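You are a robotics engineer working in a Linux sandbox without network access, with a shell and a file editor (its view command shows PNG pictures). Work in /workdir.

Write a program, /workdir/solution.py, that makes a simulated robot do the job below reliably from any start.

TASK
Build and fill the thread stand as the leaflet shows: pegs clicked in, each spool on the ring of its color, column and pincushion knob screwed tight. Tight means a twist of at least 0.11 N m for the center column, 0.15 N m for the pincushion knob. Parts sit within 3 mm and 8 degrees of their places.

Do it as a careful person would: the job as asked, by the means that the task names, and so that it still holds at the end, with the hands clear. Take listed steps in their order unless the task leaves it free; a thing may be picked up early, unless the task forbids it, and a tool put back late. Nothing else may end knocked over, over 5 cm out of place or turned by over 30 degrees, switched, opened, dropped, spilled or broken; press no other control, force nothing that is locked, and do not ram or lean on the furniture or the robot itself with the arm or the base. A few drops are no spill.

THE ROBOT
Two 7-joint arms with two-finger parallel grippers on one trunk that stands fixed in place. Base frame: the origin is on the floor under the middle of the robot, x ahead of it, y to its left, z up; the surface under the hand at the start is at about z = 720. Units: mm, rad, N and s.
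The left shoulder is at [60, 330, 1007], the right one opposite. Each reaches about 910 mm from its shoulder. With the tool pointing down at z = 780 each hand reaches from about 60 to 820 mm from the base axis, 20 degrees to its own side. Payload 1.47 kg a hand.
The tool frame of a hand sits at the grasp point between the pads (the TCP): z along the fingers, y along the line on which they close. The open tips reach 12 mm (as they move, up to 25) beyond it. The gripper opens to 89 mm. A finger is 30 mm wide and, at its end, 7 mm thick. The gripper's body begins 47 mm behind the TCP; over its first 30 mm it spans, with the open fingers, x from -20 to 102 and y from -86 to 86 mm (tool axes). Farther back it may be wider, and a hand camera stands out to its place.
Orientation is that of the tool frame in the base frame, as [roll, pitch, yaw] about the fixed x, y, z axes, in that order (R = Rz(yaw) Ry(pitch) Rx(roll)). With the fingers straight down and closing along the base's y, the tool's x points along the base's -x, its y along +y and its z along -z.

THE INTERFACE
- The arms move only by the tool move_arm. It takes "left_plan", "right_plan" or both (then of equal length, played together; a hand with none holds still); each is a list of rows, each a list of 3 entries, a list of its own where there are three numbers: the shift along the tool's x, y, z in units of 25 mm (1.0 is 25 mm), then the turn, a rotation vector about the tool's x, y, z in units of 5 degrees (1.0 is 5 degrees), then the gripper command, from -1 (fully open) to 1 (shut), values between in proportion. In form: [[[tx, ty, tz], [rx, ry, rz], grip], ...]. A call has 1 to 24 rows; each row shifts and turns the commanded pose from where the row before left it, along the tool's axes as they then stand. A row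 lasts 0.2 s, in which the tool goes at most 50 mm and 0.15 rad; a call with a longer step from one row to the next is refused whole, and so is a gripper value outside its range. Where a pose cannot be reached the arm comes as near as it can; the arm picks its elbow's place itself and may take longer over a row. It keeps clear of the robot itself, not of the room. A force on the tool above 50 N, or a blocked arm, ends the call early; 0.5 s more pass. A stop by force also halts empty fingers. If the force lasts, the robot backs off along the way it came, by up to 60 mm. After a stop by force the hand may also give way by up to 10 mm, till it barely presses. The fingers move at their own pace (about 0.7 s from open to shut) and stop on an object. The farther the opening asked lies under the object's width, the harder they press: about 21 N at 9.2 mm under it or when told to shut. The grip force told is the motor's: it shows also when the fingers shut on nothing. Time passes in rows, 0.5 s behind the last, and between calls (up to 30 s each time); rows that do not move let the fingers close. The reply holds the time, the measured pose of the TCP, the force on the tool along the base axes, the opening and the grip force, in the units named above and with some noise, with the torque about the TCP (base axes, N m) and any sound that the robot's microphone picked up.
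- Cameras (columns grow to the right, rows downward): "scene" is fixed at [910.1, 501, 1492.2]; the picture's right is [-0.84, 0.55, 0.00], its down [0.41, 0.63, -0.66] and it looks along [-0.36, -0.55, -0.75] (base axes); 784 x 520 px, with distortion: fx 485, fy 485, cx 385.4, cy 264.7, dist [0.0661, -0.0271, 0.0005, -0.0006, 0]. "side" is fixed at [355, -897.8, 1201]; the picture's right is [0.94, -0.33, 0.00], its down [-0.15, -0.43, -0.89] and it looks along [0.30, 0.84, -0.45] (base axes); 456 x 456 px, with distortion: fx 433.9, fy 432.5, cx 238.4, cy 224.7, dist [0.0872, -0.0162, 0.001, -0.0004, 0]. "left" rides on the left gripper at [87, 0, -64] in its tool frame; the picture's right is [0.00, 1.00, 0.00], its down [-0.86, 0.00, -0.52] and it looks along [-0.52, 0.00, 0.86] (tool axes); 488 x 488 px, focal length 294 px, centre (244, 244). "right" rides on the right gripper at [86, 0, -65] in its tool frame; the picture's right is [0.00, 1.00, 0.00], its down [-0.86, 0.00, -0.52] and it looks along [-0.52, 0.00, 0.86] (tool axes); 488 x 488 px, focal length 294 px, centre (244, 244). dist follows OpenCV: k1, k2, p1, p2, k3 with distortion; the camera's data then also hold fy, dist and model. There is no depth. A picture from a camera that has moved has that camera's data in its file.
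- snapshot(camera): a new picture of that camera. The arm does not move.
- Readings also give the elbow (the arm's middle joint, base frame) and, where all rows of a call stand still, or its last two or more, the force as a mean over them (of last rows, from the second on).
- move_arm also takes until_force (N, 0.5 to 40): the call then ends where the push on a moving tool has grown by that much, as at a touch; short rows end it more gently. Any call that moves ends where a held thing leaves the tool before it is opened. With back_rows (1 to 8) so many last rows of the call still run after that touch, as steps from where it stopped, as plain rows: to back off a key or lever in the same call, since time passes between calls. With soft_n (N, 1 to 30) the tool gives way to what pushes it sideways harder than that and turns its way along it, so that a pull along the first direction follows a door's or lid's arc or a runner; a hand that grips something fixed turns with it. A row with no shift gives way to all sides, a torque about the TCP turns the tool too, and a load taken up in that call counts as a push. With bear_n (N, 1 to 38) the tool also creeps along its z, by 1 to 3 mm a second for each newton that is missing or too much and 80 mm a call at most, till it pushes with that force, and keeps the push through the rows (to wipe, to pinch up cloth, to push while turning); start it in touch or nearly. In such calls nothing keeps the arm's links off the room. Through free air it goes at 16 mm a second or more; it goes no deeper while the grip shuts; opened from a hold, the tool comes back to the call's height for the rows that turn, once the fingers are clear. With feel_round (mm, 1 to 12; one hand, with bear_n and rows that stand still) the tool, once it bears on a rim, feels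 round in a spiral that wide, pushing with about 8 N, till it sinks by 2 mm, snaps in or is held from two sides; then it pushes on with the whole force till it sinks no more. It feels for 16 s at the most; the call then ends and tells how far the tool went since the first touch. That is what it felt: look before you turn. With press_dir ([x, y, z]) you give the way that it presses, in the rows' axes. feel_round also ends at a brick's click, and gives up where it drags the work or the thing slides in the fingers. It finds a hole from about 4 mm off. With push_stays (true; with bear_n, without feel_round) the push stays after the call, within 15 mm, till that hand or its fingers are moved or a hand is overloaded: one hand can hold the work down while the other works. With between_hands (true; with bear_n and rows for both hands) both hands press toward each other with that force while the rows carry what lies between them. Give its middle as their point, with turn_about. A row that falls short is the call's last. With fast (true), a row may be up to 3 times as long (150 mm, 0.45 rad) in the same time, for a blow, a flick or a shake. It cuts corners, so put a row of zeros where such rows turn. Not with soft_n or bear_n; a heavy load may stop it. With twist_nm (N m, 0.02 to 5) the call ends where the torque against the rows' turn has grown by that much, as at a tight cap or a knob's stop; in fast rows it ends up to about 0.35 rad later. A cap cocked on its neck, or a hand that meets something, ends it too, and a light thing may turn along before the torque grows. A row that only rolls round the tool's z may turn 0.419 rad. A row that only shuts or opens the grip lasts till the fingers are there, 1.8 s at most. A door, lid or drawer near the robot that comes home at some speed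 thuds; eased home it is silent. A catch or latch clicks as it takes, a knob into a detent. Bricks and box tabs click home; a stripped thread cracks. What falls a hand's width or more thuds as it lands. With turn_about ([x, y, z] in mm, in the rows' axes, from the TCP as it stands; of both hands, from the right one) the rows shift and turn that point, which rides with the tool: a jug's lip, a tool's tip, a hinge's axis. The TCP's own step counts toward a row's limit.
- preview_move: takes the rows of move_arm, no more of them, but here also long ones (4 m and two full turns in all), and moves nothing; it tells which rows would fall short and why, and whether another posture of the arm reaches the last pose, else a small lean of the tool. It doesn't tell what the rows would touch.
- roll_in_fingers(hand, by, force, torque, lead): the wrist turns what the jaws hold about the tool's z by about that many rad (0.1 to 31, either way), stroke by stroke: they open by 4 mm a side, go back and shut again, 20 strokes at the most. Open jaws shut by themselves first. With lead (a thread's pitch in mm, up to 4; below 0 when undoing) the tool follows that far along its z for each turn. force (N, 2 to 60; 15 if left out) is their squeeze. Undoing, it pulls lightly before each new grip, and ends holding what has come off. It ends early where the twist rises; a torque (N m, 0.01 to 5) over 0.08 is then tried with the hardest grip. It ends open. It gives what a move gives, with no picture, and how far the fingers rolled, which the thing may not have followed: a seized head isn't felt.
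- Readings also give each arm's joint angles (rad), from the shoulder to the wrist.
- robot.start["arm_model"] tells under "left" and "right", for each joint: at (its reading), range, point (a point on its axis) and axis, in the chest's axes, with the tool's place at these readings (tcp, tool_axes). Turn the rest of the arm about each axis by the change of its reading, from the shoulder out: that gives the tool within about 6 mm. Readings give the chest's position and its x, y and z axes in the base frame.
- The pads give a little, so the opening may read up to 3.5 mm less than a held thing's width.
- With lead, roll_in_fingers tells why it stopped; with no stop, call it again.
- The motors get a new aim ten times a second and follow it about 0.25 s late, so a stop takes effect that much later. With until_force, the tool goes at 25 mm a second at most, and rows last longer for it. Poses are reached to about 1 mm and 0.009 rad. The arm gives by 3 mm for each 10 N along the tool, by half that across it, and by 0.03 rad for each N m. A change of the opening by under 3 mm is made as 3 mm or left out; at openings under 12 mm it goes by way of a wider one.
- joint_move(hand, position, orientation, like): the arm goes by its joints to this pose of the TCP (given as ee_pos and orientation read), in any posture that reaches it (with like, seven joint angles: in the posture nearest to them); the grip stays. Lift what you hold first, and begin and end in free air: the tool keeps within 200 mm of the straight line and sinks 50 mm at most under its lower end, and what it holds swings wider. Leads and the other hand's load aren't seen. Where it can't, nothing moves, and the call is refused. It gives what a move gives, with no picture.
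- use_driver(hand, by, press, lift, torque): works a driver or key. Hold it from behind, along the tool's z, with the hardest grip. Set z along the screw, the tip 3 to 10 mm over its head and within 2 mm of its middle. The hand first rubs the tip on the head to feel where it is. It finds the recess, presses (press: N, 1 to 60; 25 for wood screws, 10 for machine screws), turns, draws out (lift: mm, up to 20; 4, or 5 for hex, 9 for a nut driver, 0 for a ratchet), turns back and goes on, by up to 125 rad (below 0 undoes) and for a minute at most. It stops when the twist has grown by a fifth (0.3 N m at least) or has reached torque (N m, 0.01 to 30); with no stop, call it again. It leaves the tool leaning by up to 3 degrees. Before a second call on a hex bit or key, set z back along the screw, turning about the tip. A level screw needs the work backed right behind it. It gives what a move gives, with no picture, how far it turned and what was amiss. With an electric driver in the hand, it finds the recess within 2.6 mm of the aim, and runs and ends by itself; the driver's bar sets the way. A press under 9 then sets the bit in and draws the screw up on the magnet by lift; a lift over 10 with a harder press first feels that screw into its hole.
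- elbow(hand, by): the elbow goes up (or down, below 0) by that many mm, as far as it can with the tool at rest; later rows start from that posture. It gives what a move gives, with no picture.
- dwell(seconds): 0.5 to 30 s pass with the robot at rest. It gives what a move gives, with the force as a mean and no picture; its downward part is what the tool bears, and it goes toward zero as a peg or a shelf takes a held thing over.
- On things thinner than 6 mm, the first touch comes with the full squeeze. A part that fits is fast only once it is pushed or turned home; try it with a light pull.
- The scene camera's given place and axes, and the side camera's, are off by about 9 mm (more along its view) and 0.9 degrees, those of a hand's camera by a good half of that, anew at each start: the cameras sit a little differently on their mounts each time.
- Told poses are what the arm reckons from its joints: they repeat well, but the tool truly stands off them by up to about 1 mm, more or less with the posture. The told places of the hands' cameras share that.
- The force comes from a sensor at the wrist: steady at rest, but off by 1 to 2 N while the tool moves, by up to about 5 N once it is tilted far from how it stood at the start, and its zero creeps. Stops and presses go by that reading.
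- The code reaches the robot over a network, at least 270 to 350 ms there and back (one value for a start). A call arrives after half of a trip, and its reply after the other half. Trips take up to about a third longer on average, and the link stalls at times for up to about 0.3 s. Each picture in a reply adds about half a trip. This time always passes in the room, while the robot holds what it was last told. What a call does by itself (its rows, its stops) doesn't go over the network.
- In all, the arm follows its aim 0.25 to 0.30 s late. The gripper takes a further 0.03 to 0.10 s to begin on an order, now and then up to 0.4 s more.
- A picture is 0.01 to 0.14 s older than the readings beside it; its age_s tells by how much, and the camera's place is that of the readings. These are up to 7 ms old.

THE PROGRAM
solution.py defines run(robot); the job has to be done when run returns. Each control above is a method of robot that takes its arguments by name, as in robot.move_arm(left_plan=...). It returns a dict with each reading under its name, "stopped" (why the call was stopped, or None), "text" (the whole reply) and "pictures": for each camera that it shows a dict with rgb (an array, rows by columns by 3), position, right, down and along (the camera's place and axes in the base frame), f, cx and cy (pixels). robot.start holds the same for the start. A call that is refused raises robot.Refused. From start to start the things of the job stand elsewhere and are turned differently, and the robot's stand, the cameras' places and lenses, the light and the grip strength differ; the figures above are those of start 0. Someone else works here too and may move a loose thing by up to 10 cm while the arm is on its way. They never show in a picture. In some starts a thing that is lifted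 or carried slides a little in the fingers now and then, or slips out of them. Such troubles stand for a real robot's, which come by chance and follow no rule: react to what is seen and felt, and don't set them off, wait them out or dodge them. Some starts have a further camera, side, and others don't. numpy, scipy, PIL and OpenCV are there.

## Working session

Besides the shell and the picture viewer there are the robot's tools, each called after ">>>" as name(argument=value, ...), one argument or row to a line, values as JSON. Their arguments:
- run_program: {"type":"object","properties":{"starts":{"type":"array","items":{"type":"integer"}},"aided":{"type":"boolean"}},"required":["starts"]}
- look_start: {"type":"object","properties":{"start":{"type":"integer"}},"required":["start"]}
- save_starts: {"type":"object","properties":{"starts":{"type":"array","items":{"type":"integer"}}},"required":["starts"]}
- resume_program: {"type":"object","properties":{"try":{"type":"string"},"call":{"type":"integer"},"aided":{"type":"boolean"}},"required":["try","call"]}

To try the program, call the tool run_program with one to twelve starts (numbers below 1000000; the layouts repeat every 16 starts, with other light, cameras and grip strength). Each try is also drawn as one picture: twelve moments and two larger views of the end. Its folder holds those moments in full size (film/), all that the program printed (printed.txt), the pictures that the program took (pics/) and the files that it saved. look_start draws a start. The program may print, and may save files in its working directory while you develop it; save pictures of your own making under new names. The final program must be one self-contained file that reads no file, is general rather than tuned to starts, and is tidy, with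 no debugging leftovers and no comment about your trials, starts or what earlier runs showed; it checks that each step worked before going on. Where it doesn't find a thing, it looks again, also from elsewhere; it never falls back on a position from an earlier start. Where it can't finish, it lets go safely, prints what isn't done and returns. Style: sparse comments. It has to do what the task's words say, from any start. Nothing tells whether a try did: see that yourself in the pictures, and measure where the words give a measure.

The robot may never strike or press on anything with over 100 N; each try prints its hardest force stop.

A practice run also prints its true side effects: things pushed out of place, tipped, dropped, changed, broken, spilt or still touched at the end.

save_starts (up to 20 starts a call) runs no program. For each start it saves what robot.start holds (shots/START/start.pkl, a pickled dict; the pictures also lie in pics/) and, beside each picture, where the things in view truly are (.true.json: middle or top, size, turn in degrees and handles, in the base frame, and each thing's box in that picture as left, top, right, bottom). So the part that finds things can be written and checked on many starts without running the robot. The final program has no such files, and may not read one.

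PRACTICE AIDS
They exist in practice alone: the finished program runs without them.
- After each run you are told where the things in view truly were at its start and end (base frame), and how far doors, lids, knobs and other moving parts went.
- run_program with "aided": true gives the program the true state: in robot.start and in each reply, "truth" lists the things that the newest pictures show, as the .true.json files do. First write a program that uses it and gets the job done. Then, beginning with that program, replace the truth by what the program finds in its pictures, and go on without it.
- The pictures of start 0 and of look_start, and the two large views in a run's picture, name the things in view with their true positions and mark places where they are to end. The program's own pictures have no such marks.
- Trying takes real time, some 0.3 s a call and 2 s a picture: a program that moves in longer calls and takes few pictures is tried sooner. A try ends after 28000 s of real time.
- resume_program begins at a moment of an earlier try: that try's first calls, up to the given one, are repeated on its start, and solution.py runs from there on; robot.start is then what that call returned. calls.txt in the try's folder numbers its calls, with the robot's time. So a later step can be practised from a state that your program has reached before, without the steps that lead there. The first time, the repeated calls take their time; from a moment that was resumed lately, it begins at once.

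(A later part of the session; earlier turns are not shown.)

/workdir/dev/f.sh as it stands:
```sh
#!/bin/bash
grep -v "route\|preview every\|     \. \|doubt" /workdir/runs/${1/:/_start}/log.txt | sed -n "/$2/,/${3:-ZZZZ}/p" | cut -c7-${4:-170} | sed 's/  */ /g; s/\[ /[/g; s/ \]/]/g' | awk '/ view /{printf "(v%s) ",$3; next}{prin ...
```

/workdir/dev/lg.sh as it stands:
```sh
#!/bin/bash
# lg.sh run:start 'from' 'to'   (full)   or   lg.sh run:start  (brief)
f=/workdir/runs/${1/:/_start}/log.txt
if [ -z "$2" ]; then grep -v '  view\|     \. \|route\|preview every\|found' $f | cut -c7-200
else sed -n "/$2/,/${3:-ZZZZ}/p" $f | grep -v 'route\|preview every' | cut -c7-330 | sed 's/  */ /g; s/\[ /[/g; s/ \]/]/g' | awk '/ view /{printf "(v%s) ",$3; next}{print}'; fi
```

```bash
cd /workdir; dev/f.sh 016:133 'bobbin 3' 'pincushion' | grep -v -E 'carrier|in hand|wider' | cut -c1-170 | head -90
```

```text
 1052] ===== bobbin 3
 1052] rss 221 fault at 27
 1052] plan bobbin right final pitch 0 w 20.6 depth 4.2 open 34.6 [710. -377.2 752.2 -2.1 0. -0.] [673.6 -48.7 840.1 -1.7 0. -0.]
(v116)  1057] measure bobbin [709.9 -377. 730.9] moved [-0.2 0.2 0.2] tilt 0.0 0.82 0.82
(v117)  1059] measure bobbin [709.9 -377.1 731.1] moved [0. -0. 0.2] tilt 0.0 0.87 0.87
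 1064] gripped 20.3 [0.2 0.5 21.6]
 1065] FAULT drop bobbin [700.0, -319.2, 801.9]
 1068] SETBACK the right arm didn't get there: injected
(v118) (v119)  1076] found bobbin [708. -374.8 731.] 0 0.89
 1076] plan bobbin right final pitch 0 w 20.6 depth 4.2 open 34.6 [708. -374.8 752.4 -2.1 -0. 0.] [673.6 -48.7 840.1 -1.7 0. -0.]
(v120)  1080] measure bobbin [708.2 -374.7 730.8] moved [0.2 0.1 -0.1] tilt 0.0 0.81 0.81
(v121)  1082] measure bobbin [708.2 -374.7 730.8] moved [-0. 0. -0.] tilt 0.0 0.86 0.86
 1087] gripped 20.0 [-0.3 -0.3 20.9]
 1098] probe [0.3 0.] -15.6 0.3
 1098] at [0.3 0. 0.6] 0.3
 1098] square -16.2
 1103] placed bobbin 3 [-0.4 0.5 1.8] -0.0 0.77
 1103] ===== bobbin 4
 1103] rss 221 fault at None
(v126) (v127)  1116] measure bobbin [611.7 204.8 731.5] moved [0.7 -0.4 0.2] tilt 0.0 0.82 0.72
 1116] SETBACK the bobbin couldn't be gripped where it was
 1116] nudge bobbin left [583.7 211. 752.9 3.1 0. -0.] [45. 0. 0.]
(v128) (v129)  1134] found bobbin [614.4 204.7 731.] 0 0.85
 1134] SETBACK the bobbin couldn't be gripped where it was
(v130) (v131)  1143] measure bobbin [614.9 205.1 731.1] moved [0.5 0.4 0.1] tilt 0.0 0.86 0.83
 1143] SETBACK the bobbin couldn't be gripped where it was
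 1143] nudge bobbin left [586.9 211.2 752.5 3.1 0. -0.] [45. 0. 0.]
(v132) (v133)  1161] found bobbin [616. 204.6 731.1] 0 0.84
 1161] SETBACK the bobbin couldn't be gripped where it was
(v134) (v135)  1170] measure bobbin [616.6 204.9 731.4] moved [0.7 0.3 0.3] tilt 0.0 0.85 0.81
 1170] SETBACK the bobbin couldn't be gripped where it was
 1170] nudge bobbin left [588.6 211. 752.9 3.1 0. -0.] [45. 0. 0.]
(v136) (v137)  1186] found bobbin [618.6 204.6 731.] 0 0.85
 1186] SETBACK the bobbin couldn't be gripped where it was
 1186] plan bobbin left final pitch 15 w 20.6 depth 2.6 open 26.6 [619.4 205.1 755. 3.7 0.1 -0.2] [715.1 -44.2 842.7 2.3 -0.2 -0.2]
(v138)  1191] measure bobbin [619.4 205.3 731.1] moved [0.8 0.6 0.1] tilt 0.0 0.86 0.86
 1191] narrow 27
(v139)  1195] measure bobbin [619.5 205.2 731.2] moved [0.1 -0.1 0.1] tilt 0.0 0.86 0.83
 1199] early touch [-1.1 -0.2 3.5]
 1202] SETBACK the fingers missed the bobbin
 1202] plan bobbin left final pitch -15 w 20.6 depth 2.6 open 26.6 [620.2 205.7 755.2 0.7 0.2 -0.2] [715.3 -43.7 842.7 -0.1 -0. -0.3]
(v140)  1208] measure bobbin [619.6 204.6 730.9] moved [0.1 -0.6 -0.2] tilt 0.0 0.78 0.78
(v141)  1210] measure bobbin [619.5 204.6 731.] moved [-0.1 0. 0.1] tilt 0.0 0.79 0.77
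 1214] early touch [0.7 0.2 3.7]
(v142) (v143)  1221] found bobbin [619.2 204.4 731.3] 0 0.8
 1221] SETBACK the fingers missed the bobbin
 1221] plan bobbin left final pitch 15 w 20.6 depth 2.6 open 26.6 [619.9 205. 755.3 3.8 0.2 -0.2] [715.1 -44.2 842.7 2.3 -0.2 -0.2]
(v144)  1229] measure bobbin [619.1 204.5 731.2] moved [-0.1 0.1 -0.1] tilt 0.0 0.83 0.86
(v145)  1231] measure bobbin [619.2 204.6 731.2] moved [0. 0. -0.] tilt 0.0 0.84 0.82
 1235] early touch [-0.5 -1.1 3.2]
 1238] SETBACK the fingers missed the bobbin
 1238] nudge bobbin left [591.2 210.8 752.6 3.1 0. -0.] [45. 0. 0.]
(v146) (v147)  1250] found bobbin [621.1 204.4 730.9] 0 0.83
 1250] SETBACK the bobbin couldn't be gripped where it was
 1250] plan bobbin left final pitch 15 w 20.6 depth 2.6 open 26.6 [621.8 204.9 755. 3.8 0.2 -0.2] [715.1 -44.2 842.7 2.3 -0.2 -0.2]
(v148)  1256] measure bobbin [621.7 205.2 731.1] moved [0.6 0.8 0.2] tilt 0.0 0.84 0.84
 1256] narrow 33
(v149)  1259] measure bobbin [621.8 205.1 731.2] moved [0.1 -0.1 0.1] tilt 0.0 0.85 0.81
 1264] early touch [-0.4 -0.7 3.2]
 1266] SETBACK the fingers missed the bobbin
 1266] plan bobbin left final pitch -15 w 20.6 depth 2.6 open 26.6 [622.4 205.6 755.3 0.7 0.2 -0.2] [715.3 -43.7 842.7 -0.1 -0. -0.3]
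(v150)  1273] measure bobbin [622.2 204.5 730.9] moved [0.4 -0.6 -0.3] tilt 0.0 0.76 0.76
(v151)  1275] measure bobbin [622.1 204.5 731.1] moved [-0.1 0. 0.2] tilt 0.0 0.77 0.75
 1279] early touch [-0.1 0.2 3.6]
(v152) (v153)  1286] found bobbin [622. 204.1 731.2] 0 0.84
 1286] SETBACK the fingers missed the bobbin
 1286] plan bobbin left final pitch -15 w 20.6 depth 2.6 open 26.6 [622.9 204.3 755.3 0.2 0. -0.3] [715.3 -43.7 842.7 -0.1 -0. -0.3]
(v154)  1291] measure bobbin [622. 204.2 731.3] moved [-0. 0. 0.1] tilt 0.0 0.82 0.73
 1291] narrow 27
(v155)  1294] measure bobbin [622. 204.2 731.3] moved [-0. -0. -0.1] tilt 0.0 0.81 0.73
 1299] gripped 19.3 [7.5 -0.7 22.3]
 1315] probe [0.3 -0.1] -14.9 0.8
 1315] at [0.3 -0.1 1.3] 0.8
 1318] placed bobbin 4 [-0.3 -0.4 2.2] -0.0 0.76
 1318] ===== pincushion knob
```

```bash
cd /workdir && wc -l src/*.py && ls dev tmp | head -120 && dev/lg.sh 016:133 'bobbin 4' | head -150
```

```text
    86 src/a_head.py
   126 src/b_models.py
   244 src/c_view.py
   384 src/d_world.py
   231 src/e_arm.py
   272 src/f_plan.py
   738 src/g_job.py
    40 src/z_dbg.py
  2121 total
dev:
base0.py
build.py
cal0.py
cal1.py
cal2.py
cal3.py
col1.py
collect.py
crops.py
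drift.py
ds.py
ed.py
f.sh
fing.py
k1.py
k2.py
k3.py
lg.sh
lib.py
meas0.py
meas1.py
mon.sh
pegcases.py
psheet.py
shape.py
shape2.py
shape3.py
shape4.py
sheet.py
slid.py
slid2.py
st.py
t1.py
t10.py
t11.py
t12.py
t13.py
t14.py
t15.py
t16.py
t17.py
t18.py
t19.py
t2.py
t20.py
t21.py
t22.py
t23.py
t24.py
t25.py
t26.py
t27.py
t28.py
t29.py
t3.py
t30.py
t4.py
t5.py
t6.py
t7.py
t8.py
t9.py
tri.py
v0.py
vlib.py
wl.py
x_cal.py
x_f.py
x_inj.py

tmp:
S.pkl
a.png
a.py
a.txt
b.png
b.txt
cal2r.npy
cals.pkl
cals2.pkl
e.py
e1.py
leaf0.png
leaf1.png
leaf2.png
leaf3.png
leaf4.png
leaf5.png
leaf6.png
mounts.pkl
o1
o2
peg_013_49_40.pkl
peg_013_49_52.pkl
peg_013_49_93.pkl
peg_013_54_116.pkl
peg_013_54_35.pkl
peg_013_54_53.pkl
peg_013_55_37.pkl
peg_013_55_53.pkl
peg_013_56_59.pkl
peg_013_56_69.pkl
peg_013_57_130.pkl
peg_013_57_43.pkl
peg_013_57_85.pkl
peg_013_58_36.pkl
peg_013_58_54.pkl
peg_013_58_91.pkl
peg_013_60_43.pkl
peg_013_60_58.pkl
peg_013_62_120.pkl
peg_013_62_128.pkl
peg_013_62_35.pkl
peg_013_62_47.pkl
peg_013_66_42.pkl
peg_013_66_56.pkl
pnp.pkl
scenes0.png
scenes1.png
 1103] ===== bobbin 4
 1103] rss 221 fault at None
 1111] . r [499.3 -560. 920.5] [-1.98 0. -0.] F [0.4 -0.4 -0.3] T 0.01 w 27.5 0.1 q [-0.2 -1.7]
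 1114] . l [632.1 275.9 806.3] [1.28 -0. 0.] F [-0.5 0.2 0.4] T 0.0 w 88.4 0.2 q [0.1 -1.7]
(v126)  1116] . l [609.7 200.7 808.4] [1.27 0.24 -0.07] F [0.3 -0.3 0.2] T 0.04 w 88.4 0.1 q [-0. -1.4]
(v127)  1116] measure bobbin [611.7 204.8 731.5] moved [0.7 -0.4 0.2] tilt 0.0 0.82 0.72
 1116] SETBACK the bobbin couldn't be gripped where it was
 1116] nudge bobbin left [583.7 211. 752.9 3.1 0. -0.] [45. 0. 0.]
 1125] . l [583.2 211.5 782.3] [3.09 -0. 0.] F [-0.7 0.2 0.4] T 0.01 w 0.0 22.0 q [-0.3 0.]
 1126] . l [583.6 211. 764.2] [3.09 0. 0.] F [-0.8 0.3 0.6] T 0.0 w 0.0 21.7 q [-0.2 0.]
 1128] . l [584. 210.9 753.2] [3.09 -0. 0.] F [-0.8 0.1 0.5] T 0.01 w 0.0 22.0 q [-0.2 0.]
 1130] . l [585.9 210.6 754.] [3.09 -0. 0.] F [-0.7 -0.3 1.4] T 0.02 w 0.0 21.9 q [-0.2 0.] | stopped in row 3 (left hand): TOUCH
 1131] . l [585.8 210.7 788.3] [3.09 -0. 0.] F [-0.6 -0.1 0.4] T 0.01 w 0.0 21.6 q [-0.2 0.]
 1132] . l [582. 208.6 870.4] [3.11 -0. -0.] F [-0.6 0.1 0.7] T 0.01 w 88.7 0.1 q [-0.3 0.1]
(v128)  1134] . l [675.8 204. 869.2] [3.1 0.01 0.25] F [-0.7 -0.1 1.1] T 0.0 w 88.7 0.0 q [-0.2 0.1]
(v129)  1134] found bobbin [614.4 204.7 731.] 0 0.85
 1134] SETBACK the bobbin couldn't be gripped where it was
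 1141] . l [539.8 210.3 806.9] [3.06 0. -0.01] F [-0.3 -0.1 0.6] T 0.0 w 88.7 0.1 q [-0.3 0.1]
(v130)  1143] . l [618.5 204.8 807.6] [3.06 0.02 0.25] F [-0.8 0. 1.2] T -0.01 w 88.7 0.0 q [-0.2 0.]
(v131)  1143] measure bobbin [614.9 205.1 731.1] moved [0.5 0.4 0.1] tilt 0.0 0.86 0.83
 1143] SETBACK the bobbin couldn't be gripped where it was
 1143] nudge bobbin left [586.9 211.2 752.5 3.1 0. -0.] [45. 0. 0.]
 1149] . l [587.2 211.7 781.9] [3.08 0. 0.] F [-0.5 0. 0.5] T 0.0 w 0.0 22.2 q [-0.3 0.]
 1150] . l [586.8 211.3 764.6] [3.09 0. -0.] F [-0.5 0.1 0.9] T 0.0 w 0.0 23.1 q [-0.3 0.]
 1153] . l [586.7 210.1 754.1] [3.09 0. -0.] F [-0.2 -0.5 0.4] T 0.0 w 0.0 23.2 q [-0.2 0.] | stopped in row 5 (left hand): TOUCH
 1154] . l [591.7 209. 754.3] [3.08 -0. 0.01] F [-2.1 -2. 0.6] T 0.0 w 0.0 21.1 q [-0.2 0.] | stopped in row 4 (left hand): TOUCH
 1156] . l [591.3 210.3 788.5] [3.09 -0. 0.] F [-0.7 0. 0.7] T 0.01 w 0.0 22.6 q [-0.3 0.]
 1158] . l [584.8 209.6 870.5] [3.1 0. -0.01] F [-0.6 -0.1 0.5] T 0.0 w 88.7 0.0 q [-0.3 0.1]
(v132)  1161] . l [678.1 205.1 869.6] [3.1 0.01 0.24] F [-0.9 -0.3 0.9] T -0.01 w 88.7 0.1 q [-0.2 0.1]
(v133)  1161] found bobbin [616. 204.6 731.1] 0 0.84
 1161] SETBACK the bobbin couldn't be gripped where it was
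 1168] . l [540.6 210.6 806.7] [3.07 -0. -0.] F [-0.3 0.1 0.6] T 0.0 w 88.7 0.0 q [-0.3 0.1]
(v134)  1170] . l [619.9 204.8 807.3] [3.07 0.02 0.25] F [-0.8 0.4 1.2] T 0.02 w 88.7 0.0 q [-0.3 0.]
(v135)  1170] measure bobbin [616.6 204.9 731.4] moved [0.7 0.3 0.3] tilt 0.0 0.85 0.81
 1170] SETBACK the bobbin couldn't be gripped where it was
 1170] nudge bobbin left [588.6 211. 752.9 3.1 0. -0.] [45. 0. 0.]
 1176] . l [589.3 211.1 782.6] [3.09 -0. 0.] F [-0.6 0. 0.8] T 0.01 w 0.0 22.7 q [-0.3 0.]
 1178] . l [588.4 212. 764.8] [3.09 -0. 0.] F [-0.7 0.1 0.8] T 0.0 w 0.0 22.6 q [-0.3 0.]
 1180] . l [589.3 209.9 756.3] [3.09 0.01 -0.] F [-0.6 0.1 1.2] T 0.0 w 0.0 22.9 q [-0.3 0.] | stopped in row 5 (left hand): TOUCH
 1181] . l [594.5 209.2 756.4] [3.09 0. -0.] F [0.6 -1.8 0.8] T -0.09 w 0.0 21.9 q [-0.3 0.] | stopped in row 4 (left hand): TOUCH
 1182] . l [593.5 210.7 790.7] [3.09 0.01 -0.] F [-0.4 0.4 0.8] T 0.0 w 0.0 22.8 q [-0.3 0.]
 1184] . l [585.9 208.3 870.9] [3.11 -0. -0.] F [-0.8 0.4 0.6] T -0.01 w 88.7 0.2 q [-0.3 0.1]
(v136)  1186] . l [680.4 204.4 869.7] [3.11 0.01 0.25] F [-1. 0.1 1.2] T 0.0 w 88.7 0.0 q [-0.2 0.1]
(v137)  1186] found bobbin [618.6 204.6 731.] 0 0.85
 1186] SETBACK the bobbin couldn't be gripped where it was
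 1186] plan bobbin left final pitch 15 w 20.6 depth 2.6 open 26.6 [619.4 205.1 755. 3.7 0.1 -0.2] [715.1 -44.2 842.7 2.3 -0.2 -0.2]
 1191] . l [567.3 175.2 778.3] [3.67 0.13 -0.23] F [0.1 -0.1 0.2] T 0.03 w 59.6 0.0 q [-0.5 0.9]
(v138)  1191] measure bobbin [619.4 205.3 731.1] moved [0.8 0.6 0.1] tilt 0.0 0.86 0.86
 1191] narrow 27
 1193] . l [567.5 175.2 778.4] [3.67 0.13 -0.23] F [0.1 -0.1 0.1] T 0.03 w 26.8 0.0 q [-0.5 0.9]
 1195] . l [615.5 203. 776.5] [3.67 0.13 -0.23] F [-0.3 -0.1 0.3] T 0.02 w 26.8 0.1 q [-0.5 0.8]
(v139)  1195] measure bobbin [619.5 205.2 731.2] moved [0.1 -0.1 0.1] tilt 0.0 0.86 0.83
 1197] . l [616.9 203.7 771.1] [3.67 0.13 -0.23] F [0.1 0. -0.1] T 0.03 w 26.8 0.0 q [-0.5 0.7]
 1199] . l [620.5 205.5 758.9] [3.67 0.13 -0.23] F [-0.3 0.3 0.7] T 0.0 w 26.8 0.0 q [-0.5 0.7] | stopped in row 1 (left hand): TOUCH
 1199] early touch [-1.1 -0.2 3.5]
 1200] . l [619.1 205.6 758.8] [3.67 0.13 -0.22] F [-0.2 0.2 0.5] T 0.01 w 26.8 0.0 q [-0.5 0.7]
 1202] . l [610.8 200.1 797.2] [3.67 0.13 -0.23] F [-0.2 0.1 0.3] T 0.02 w 26.8 0.1 q [-0.5 0.8]
 1202] SETBACK the fingers missed the bobbin
 1202] plan bobbin left final pitch -15 w 20.6 depth 2.6 open 26.6 [620.2 205.7 755.2 0.7 0.2 -0.2] [715.3 -43.7 842.7 -0.1 -0. -0.3]
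 1208] . l [662.9 242. 808.8] [0.7 0.17 -0.2] F [0.1 0.3 0.3] T 0.02 w 59.6 0.1 q [0.1 -2.]
(v140)  1208] measure bobbin [619.6 204.6 730.9] moved [0.1 -0.6 -0.2] tilt 0.0 0.78 0.78
 1210] . l [615.2 201.3 775.8] [0.7 0.17 -0.2] F [-0.1 0.2 0.2] T 0.02 w 59.6 0.0 q [0.1 -1.8]
(v141)  1210] measure bobbin [619.5 204.6 731.] moved [-0.1 0. 0.1] tilt 0.0 0.79 0.77
 1213] . l [616.8 202.9 770.3] [0.7 0.17 -0.2] F [0. 0. 0.2] T 0.03 w 26.8 0.0 q [0. -1.8]
 1214] . l [620.1 204.8 758.8] [0.7 0.17 -0.2] F [0.2 -0.1 0.6] T 0.04 w 26.8 0.0 q [0. -1.8] | stopped in row 1 (left hand): TOUCH
 1214] early touch [0.7 0.2 3.7]
 1215] . l [620. 204.6 758.8] [0.7 0.17 -0.2] F [0.3 -0.1 0.2] T 0.04 w 26.8 0.2 q [0. -1.8]
 1217] . l [611.3 197.8 796.8] [0.7 0.17 -0.2] F [-0.3 -0.2 0.2] T 0.03 w 26.8 0.0 q [0.1 -1.8]
 1219] . l [670.5 259. 871.] [0.81 -0. 0.] F [-0.7 0.2 0.9] T 0.0 w 88.7 0.1 q [0.2 -2.1]
(v142)  1221] . l [606.1 190.9 869.5] [0.81 0.18 -0.17] F [-0.1 0.1 0.7] T 0.02 w 88.7 0.0 q [0.1 -1.8]
(v143)  1221] found bobbin [619.2 204.4 731.3] 0 0.8
 1221] SETBACK the fingers missed the bobbin
 1221] plan bobbin left final pitch 15 w 20.6 depth 2.6 open 26.6 [619.9 205. 755.3 3.8 0.2 -0.2] [715.1 -44.2 842.7 2.3 -0.2 -0.2]
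 1229] . l [606.9 194.8 791.4] [3.84 0.01 -0.01] F [-0.8 -0.2 0.6] T 0.01 w 59.6 0.0 q [-0.3 0.8]
(v144)  1229] measure bobbin [619.1 204.5 731.2] moved [-0.1 0.1 -0.1] tilt 0.0 0.83 0.86
 1231] . l [615.5 201.8 776.9] [3.84 0.17 -0.2] F [0. -0.5 0.2] T 0.04 w 59.6 0.0 q [-0.4 1.]
(v145)  1231] measure bobbin [619.2 204.6 731.2] moved [0. 0. -0.] tilt 0.0 0.84 0.82
 1234] . l [616.9 202.5 771.3] [3.84 0.17 -0.2] F [-0.4 -0.3 0.2] T 0.02 w 26.8 0.1 q [-0.4 1.]
 1235] . l [620.3 204.1 758.5] [3.84 0.17 -0.2] F [0.3 -0.3 0.5] T 0.04 w 26.8 0.1 q [-0.4 1.] | stopped in row 1 (left hand): TOUCH
 1235] early touch [-0.5 -1.1 3.2]
 1236] . l [618.9 204.6 758.7] [3.84 0.17 -0.2] F [0.1 0. 0.5] T 0.03 w 26.8 0.1 q [-0.4 1.]
 1238] . l [611. 197.3 797.4] [3.84 0.17 -0.2] F [0.1 -0.1 0.5] T 0.02 w 26.8 0.0 q [-0.4 1.]
 1238] SETBACK the fingers missed the bobbin
 1238] nudge bobbin left [591.2 210.8 752.6 3.1 0. -0.] [45. 0. 0.]
 1241] . l [590.5 210.7 782.4] [3.09 -0. -0.] F [-0.7 0.1 0.9] T 0.01 w 0.0 22.7 q [-0.1 0.1]
 1242] . l [591.3 211.3 764.3] [3.09 0. 0.] F [-0.7 0. 1.1] T 0.0 w 0.0 23.0 q [-0.1 0.1]
 1244] . l [591.3 209.9 756.3] [3.09 -0. -0.] F [-0.7 -0.4 0.9] T 0.0 w 0.0 22.6 q [-0.1 0.1] | stopped in row 5 (left hand): TOUCH
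 1245] . l [595.5 209.8 757.1] [3.09 0. -0.01] F [0.1 -1. 2.4] T -0.01 w 0.0 22.0 q [-0.1 0.1] | stopped in row 3 (left hand): TOUCH
 1246] . l [594.3 211.1 791.] [3.09 0. -0.01] F [-0.7 0.1 0.5] T 0.0 w 0.0 22.5 q [-0.1 0.1]
 1248] . l [589.6 208.2 870.2] [3.11 -0.01 0.] F [-0.5 0. 0.5] T 0.0 w 88.7 0.1 q [-0.1 0.1]
(v146)  1250] . l [683.6 204. 869.3] [3.1 0.01 0.25] F [-0.9 0.1 0.6] T 0.0 w 88.7 0.1 q [-0.1 0.1]
(v147)  1250] found bobbin [621.1 204.4 730.9] 0 0.83
 1250] SETBACK the bobbin couldn't be gripped where it was
 1250] plan bobbin left final pitch 15 w 20.6 depth 2.6 open 26.6 [621.8 204.9 755. 3.8 0.2 -0.2] [715.1 -44.2 842.7 2.3 -0.2 -0.2]
 1256] . l [575.9 166.6 778.2] [3.84 0.16 -0.2] F [0.2 -0.4 0.5] T 0.04 w 59.9 0.1 q [-0.4 1.2]
(v148)  1256] measure bobbin [621.7 205.2 731.1] moved [0.6 0.8 0.2] tilt 0.0 0.84 0.84
 1256] narrow 33
 1258] . l [576. 166.6 778.2] [3.84 0.17 -0.19] F [0.2 -0.4 0.5] T 0.04 w 32.8 0.0 q [-0.4 1.2]
 1259] . l [618.1 202.4 776.3] [3.84 0.18 -0.2] F [-0.1 -0.5 0.4] T 0.03 w 32.8 0.0 q [-0.4 1.1]
(v149)  1259] measure bobbin [621.8 205.1 731.2] moved [0.1 -0.1 0.1] tilt 0.0 0.85 0.81
 1262] . l [618.7 203.2 771.3] [3.84 0.17 -0.2] F [-0.1 0.2 0.2] T 0.02 w 26.8 0.1 q [-0.4 1.1]
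 1264] . l [622.6 204.9 758.5] [3.84 0.17 -0.2] F [-0.2 -0.3 0.3] T 0.03 w 26.8 0.1 q [-0.4 1.] | stopped in row 1 (left hand): TOUCH
 1264] early touch [-0.4 -0.7 3.2]
 1264] . l [622.4 205. 758.5] [3.84 0.17 -0.2] F [-0.1 -0.2 0.4] T 0.03 w 26.8 0.1 q [-0.4 1.]
 1266] . l [613.5 198.4 797.] [3.84 0.17 -0.2] F [-0.1 -0.2 0.2] T 0.03 w 26.8 0.1 q [-0.4 1.1]
 1266] SETBACK the fingers missed the bobbin
 1266] plan bobbin left final pitch -15 w 20.6 depth 2.6 open 26.6 [622.4 205.6 755.3 0.7 0.2 -0.2] [715.3 -43.7 842.7 -0.1 -0. -0.3]
 1273] . l [665.8 241.8 809.5] [0.7 0.17 -0.21] F [-0.2 -0.1 0.6] T 0.03 w 59.9 0.0 q [0.2 -1.9]
(v150)  1273] measure bobbin [622.2 204.5 730.9] moved [0.4 -0.6 -0.3] tilt 0.0 0.76 0.76
 1275] . l [618.3 201.5 777.] [0.7 0.17 -0.21] F [0. -0.5 0.2] T 0.04 w 59.9 0.1 q [0.2 -1.7]
(v151)  1275] measure bobbin [622.1 204.5 731.1] moved [-0.1 0. 0.2] tilt 0.0 0.77 0.75
 1278] . l [619.4 202.3 771.] [0.7 0.17 -0.21] F [0.1 -0.2 0.1] T 0.04 w 26.8 0.2 q [0.2 -1.7]
 1279] . l [622.1 204.3 758.6] [0.7 0.17 -0.2] F [0.3 -0.5 0.8] T 0.06 w 26.8 0.1 q [0.2 -1.7] | stopped in row 1 (left hand): TOUCH
 1279] early touch [-0.1 0.2 3.6]
 1280] . l [622. 204.4 758.6] [0.7 0.17 -0.2] F [0.3 -0.4 0.5] T 0.05 w 26.8 0.1 q [0.2 -1.7]
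 1282] . l [613.4 198.3 797.2] [0.7 0.17 -0.2] F [0.2 -0.3 0.2] T 0.04 w 26.8 0.0 q [0.2 -1.7]
 1284] . l [673.2 259. 870.9] [0.81 -0. 0.] F [-0.8 -0.4 0.8] T 0.0 w 88.7 0.0 q [0.3 -2.1]
(v152)  1286] . l [608.3 190.7 870.4] [0.81 0.18 -0.17] F [0.3 -0.4 0.2] T 0.05 w 88.7 0.0 q [0.3 -1.7]
(v153)  1286] found bobbin [622. 204.1 731.2] 0 0.84
 1286] SETBACK the fingers missed the bobbin
 1286] plan bobbin left final pitch -15 w 20.6 depth 2.6 open 26.6 [622.9 204.3 755.3 0.2 0. -0.3] [715.3 -43.7 842.7 -0.1 -0. -0.3]
 1291] . l [621.1 204.3 792.9] [0.18 0.04 -0.26] F [0. -0.3 0.2] T 0.02 w 59.6 0.1 q [0.4 -2.3]
(v154)  1291] measure bobbin [622. 204.2 731.3] moved [-0. 0. 0.1] tilt 0.0 0.82 0.73
 1291] narrow 27
 1293] . l [621.1 204.1 792.9] [0.18 0.04 -0.26] F [0.2 0.1 0.4] T 0.01 w 26.8 0.0 q [0.4 -2.3]
 1294] . l [617. 203.3 776.7] [0.18 0.04 -0.26] F [0. 0. 0.3] T 0.01 w 26.8 0.0 q [0.3 -2.2]
(v155)  1294] measure bobbin [622. 204.2 731.3] moved [-0. -0. -0.1] tilt 0.0 0.81 0.73
 1296] . l [619. 204.1 771.3] [0.18 0.04 -0.26] F [-0.1 0.1 0.3] T 0.01 w 26.8 0.0 q [0.3 -2.2]
 1298] . l [623.5 205.1 755.2] [0.18 0.04 -0.26] F [0.1 -0.1 0.4] T 0.01 w 26.8 0.0 q [0.3 -2.2]
 1299] . l [623.2 205. 755.] [0.18 0.05 -0.26] F [-0.1 -0.2 0.2] T 0.02 w 19.3 27.9 q [0.3 -2.2]
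 1299] gripped 19.3 [7.5 -0.7 22.3]
 1300] . l [622. 204.6 778.9] [0.18 0.05 -0.26] F [0.2 -0.5 0.] T 0.03 w 19.3 27.8 q [0.3 -2.2]
 1305] . l [676.9 19.8 890.8] [2.09 0.01 0.01] F [-0.4 -0.5 0.3] T -0.01 w 19.3 27.8 q [0.1 -0.5]
(v156)  1305] carrier tier [691.4 -19.1 807.1] 44.3 0.76
 1305] in hand [-0.4 -0.1 -0.4] [0.001 -0.001 -0.] [0.76] slid [-1.4 -0.1 0.4] [0.02 -0. -0.01] 0.76
 1310] . l [716.1 -43.4 869.6] [-0.1 -0.03 -0.26] F [-0.2 0.1 0.] T 0.0 w 19.3 28.2 q [0.4 -2.5]
(v157)  1310] carrier tier [691.1 -19.2 807.1] 44.3 0.71
 1312] . l [715.6 -43.1 863.2] [-0.1 -0.03 -0.26] F [-0.2 0.2 0.1] T -0.01 w 19.3 27.3 q [0.4 -2.5]
 1315] . l [716.3 -43.6 843.2] [-0.1 -0.03 -0.26] F [0.2 0.1 0.9] T 0.0 w 19.3 27.6 q [0.4 -2.5] | stopped in row 9 (left hand): TOUCH
 1315] probe [0.3 -0.1] -14.9 0.8
 1315] at [0.3 -0.1 1.3] 0.8
(v158)  1315] carrier tier [691.1 -19.5 807.2] 44.2 0.63
 1317] . l [716.2 -43.7 843.2] [-0.1 -0.03 -0.26] F [0.2 0. 0.3] T 0.0 w 27.2 0.0 q [0.4 -2.5]
 1318] . l [717.1 -43.8 873.3] [-0.1 -0.03 -0.26] F [0.1 0. 0.1] T -0.01 w 27.2 0.1 q [0.4 -2.5]
(v159)  1318] carrier tier [690.8 -19.6 807.2] 45.3 0.62
 1318] placed bobbin 4 [-0.3 -0.4 2.2] -0.0 0.76
 1318] ===== pincushion knob
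 1318] rss 221 fault at None
 1324] . l [500.6 560.6 917.2] [1.98 -0. -0.] F [-0.3 0. 0.7] T 0.01 w 27.2 0.1 q [0. -1.6]
 1324] plan knob right pitch 10 w 42.6 depth 10.0 open 56.6 [804. -227.4 761.9 -2.6 0.1 -0.2] [716.1 -235.2 761.9 -2.6 0.1 -0.2]
```

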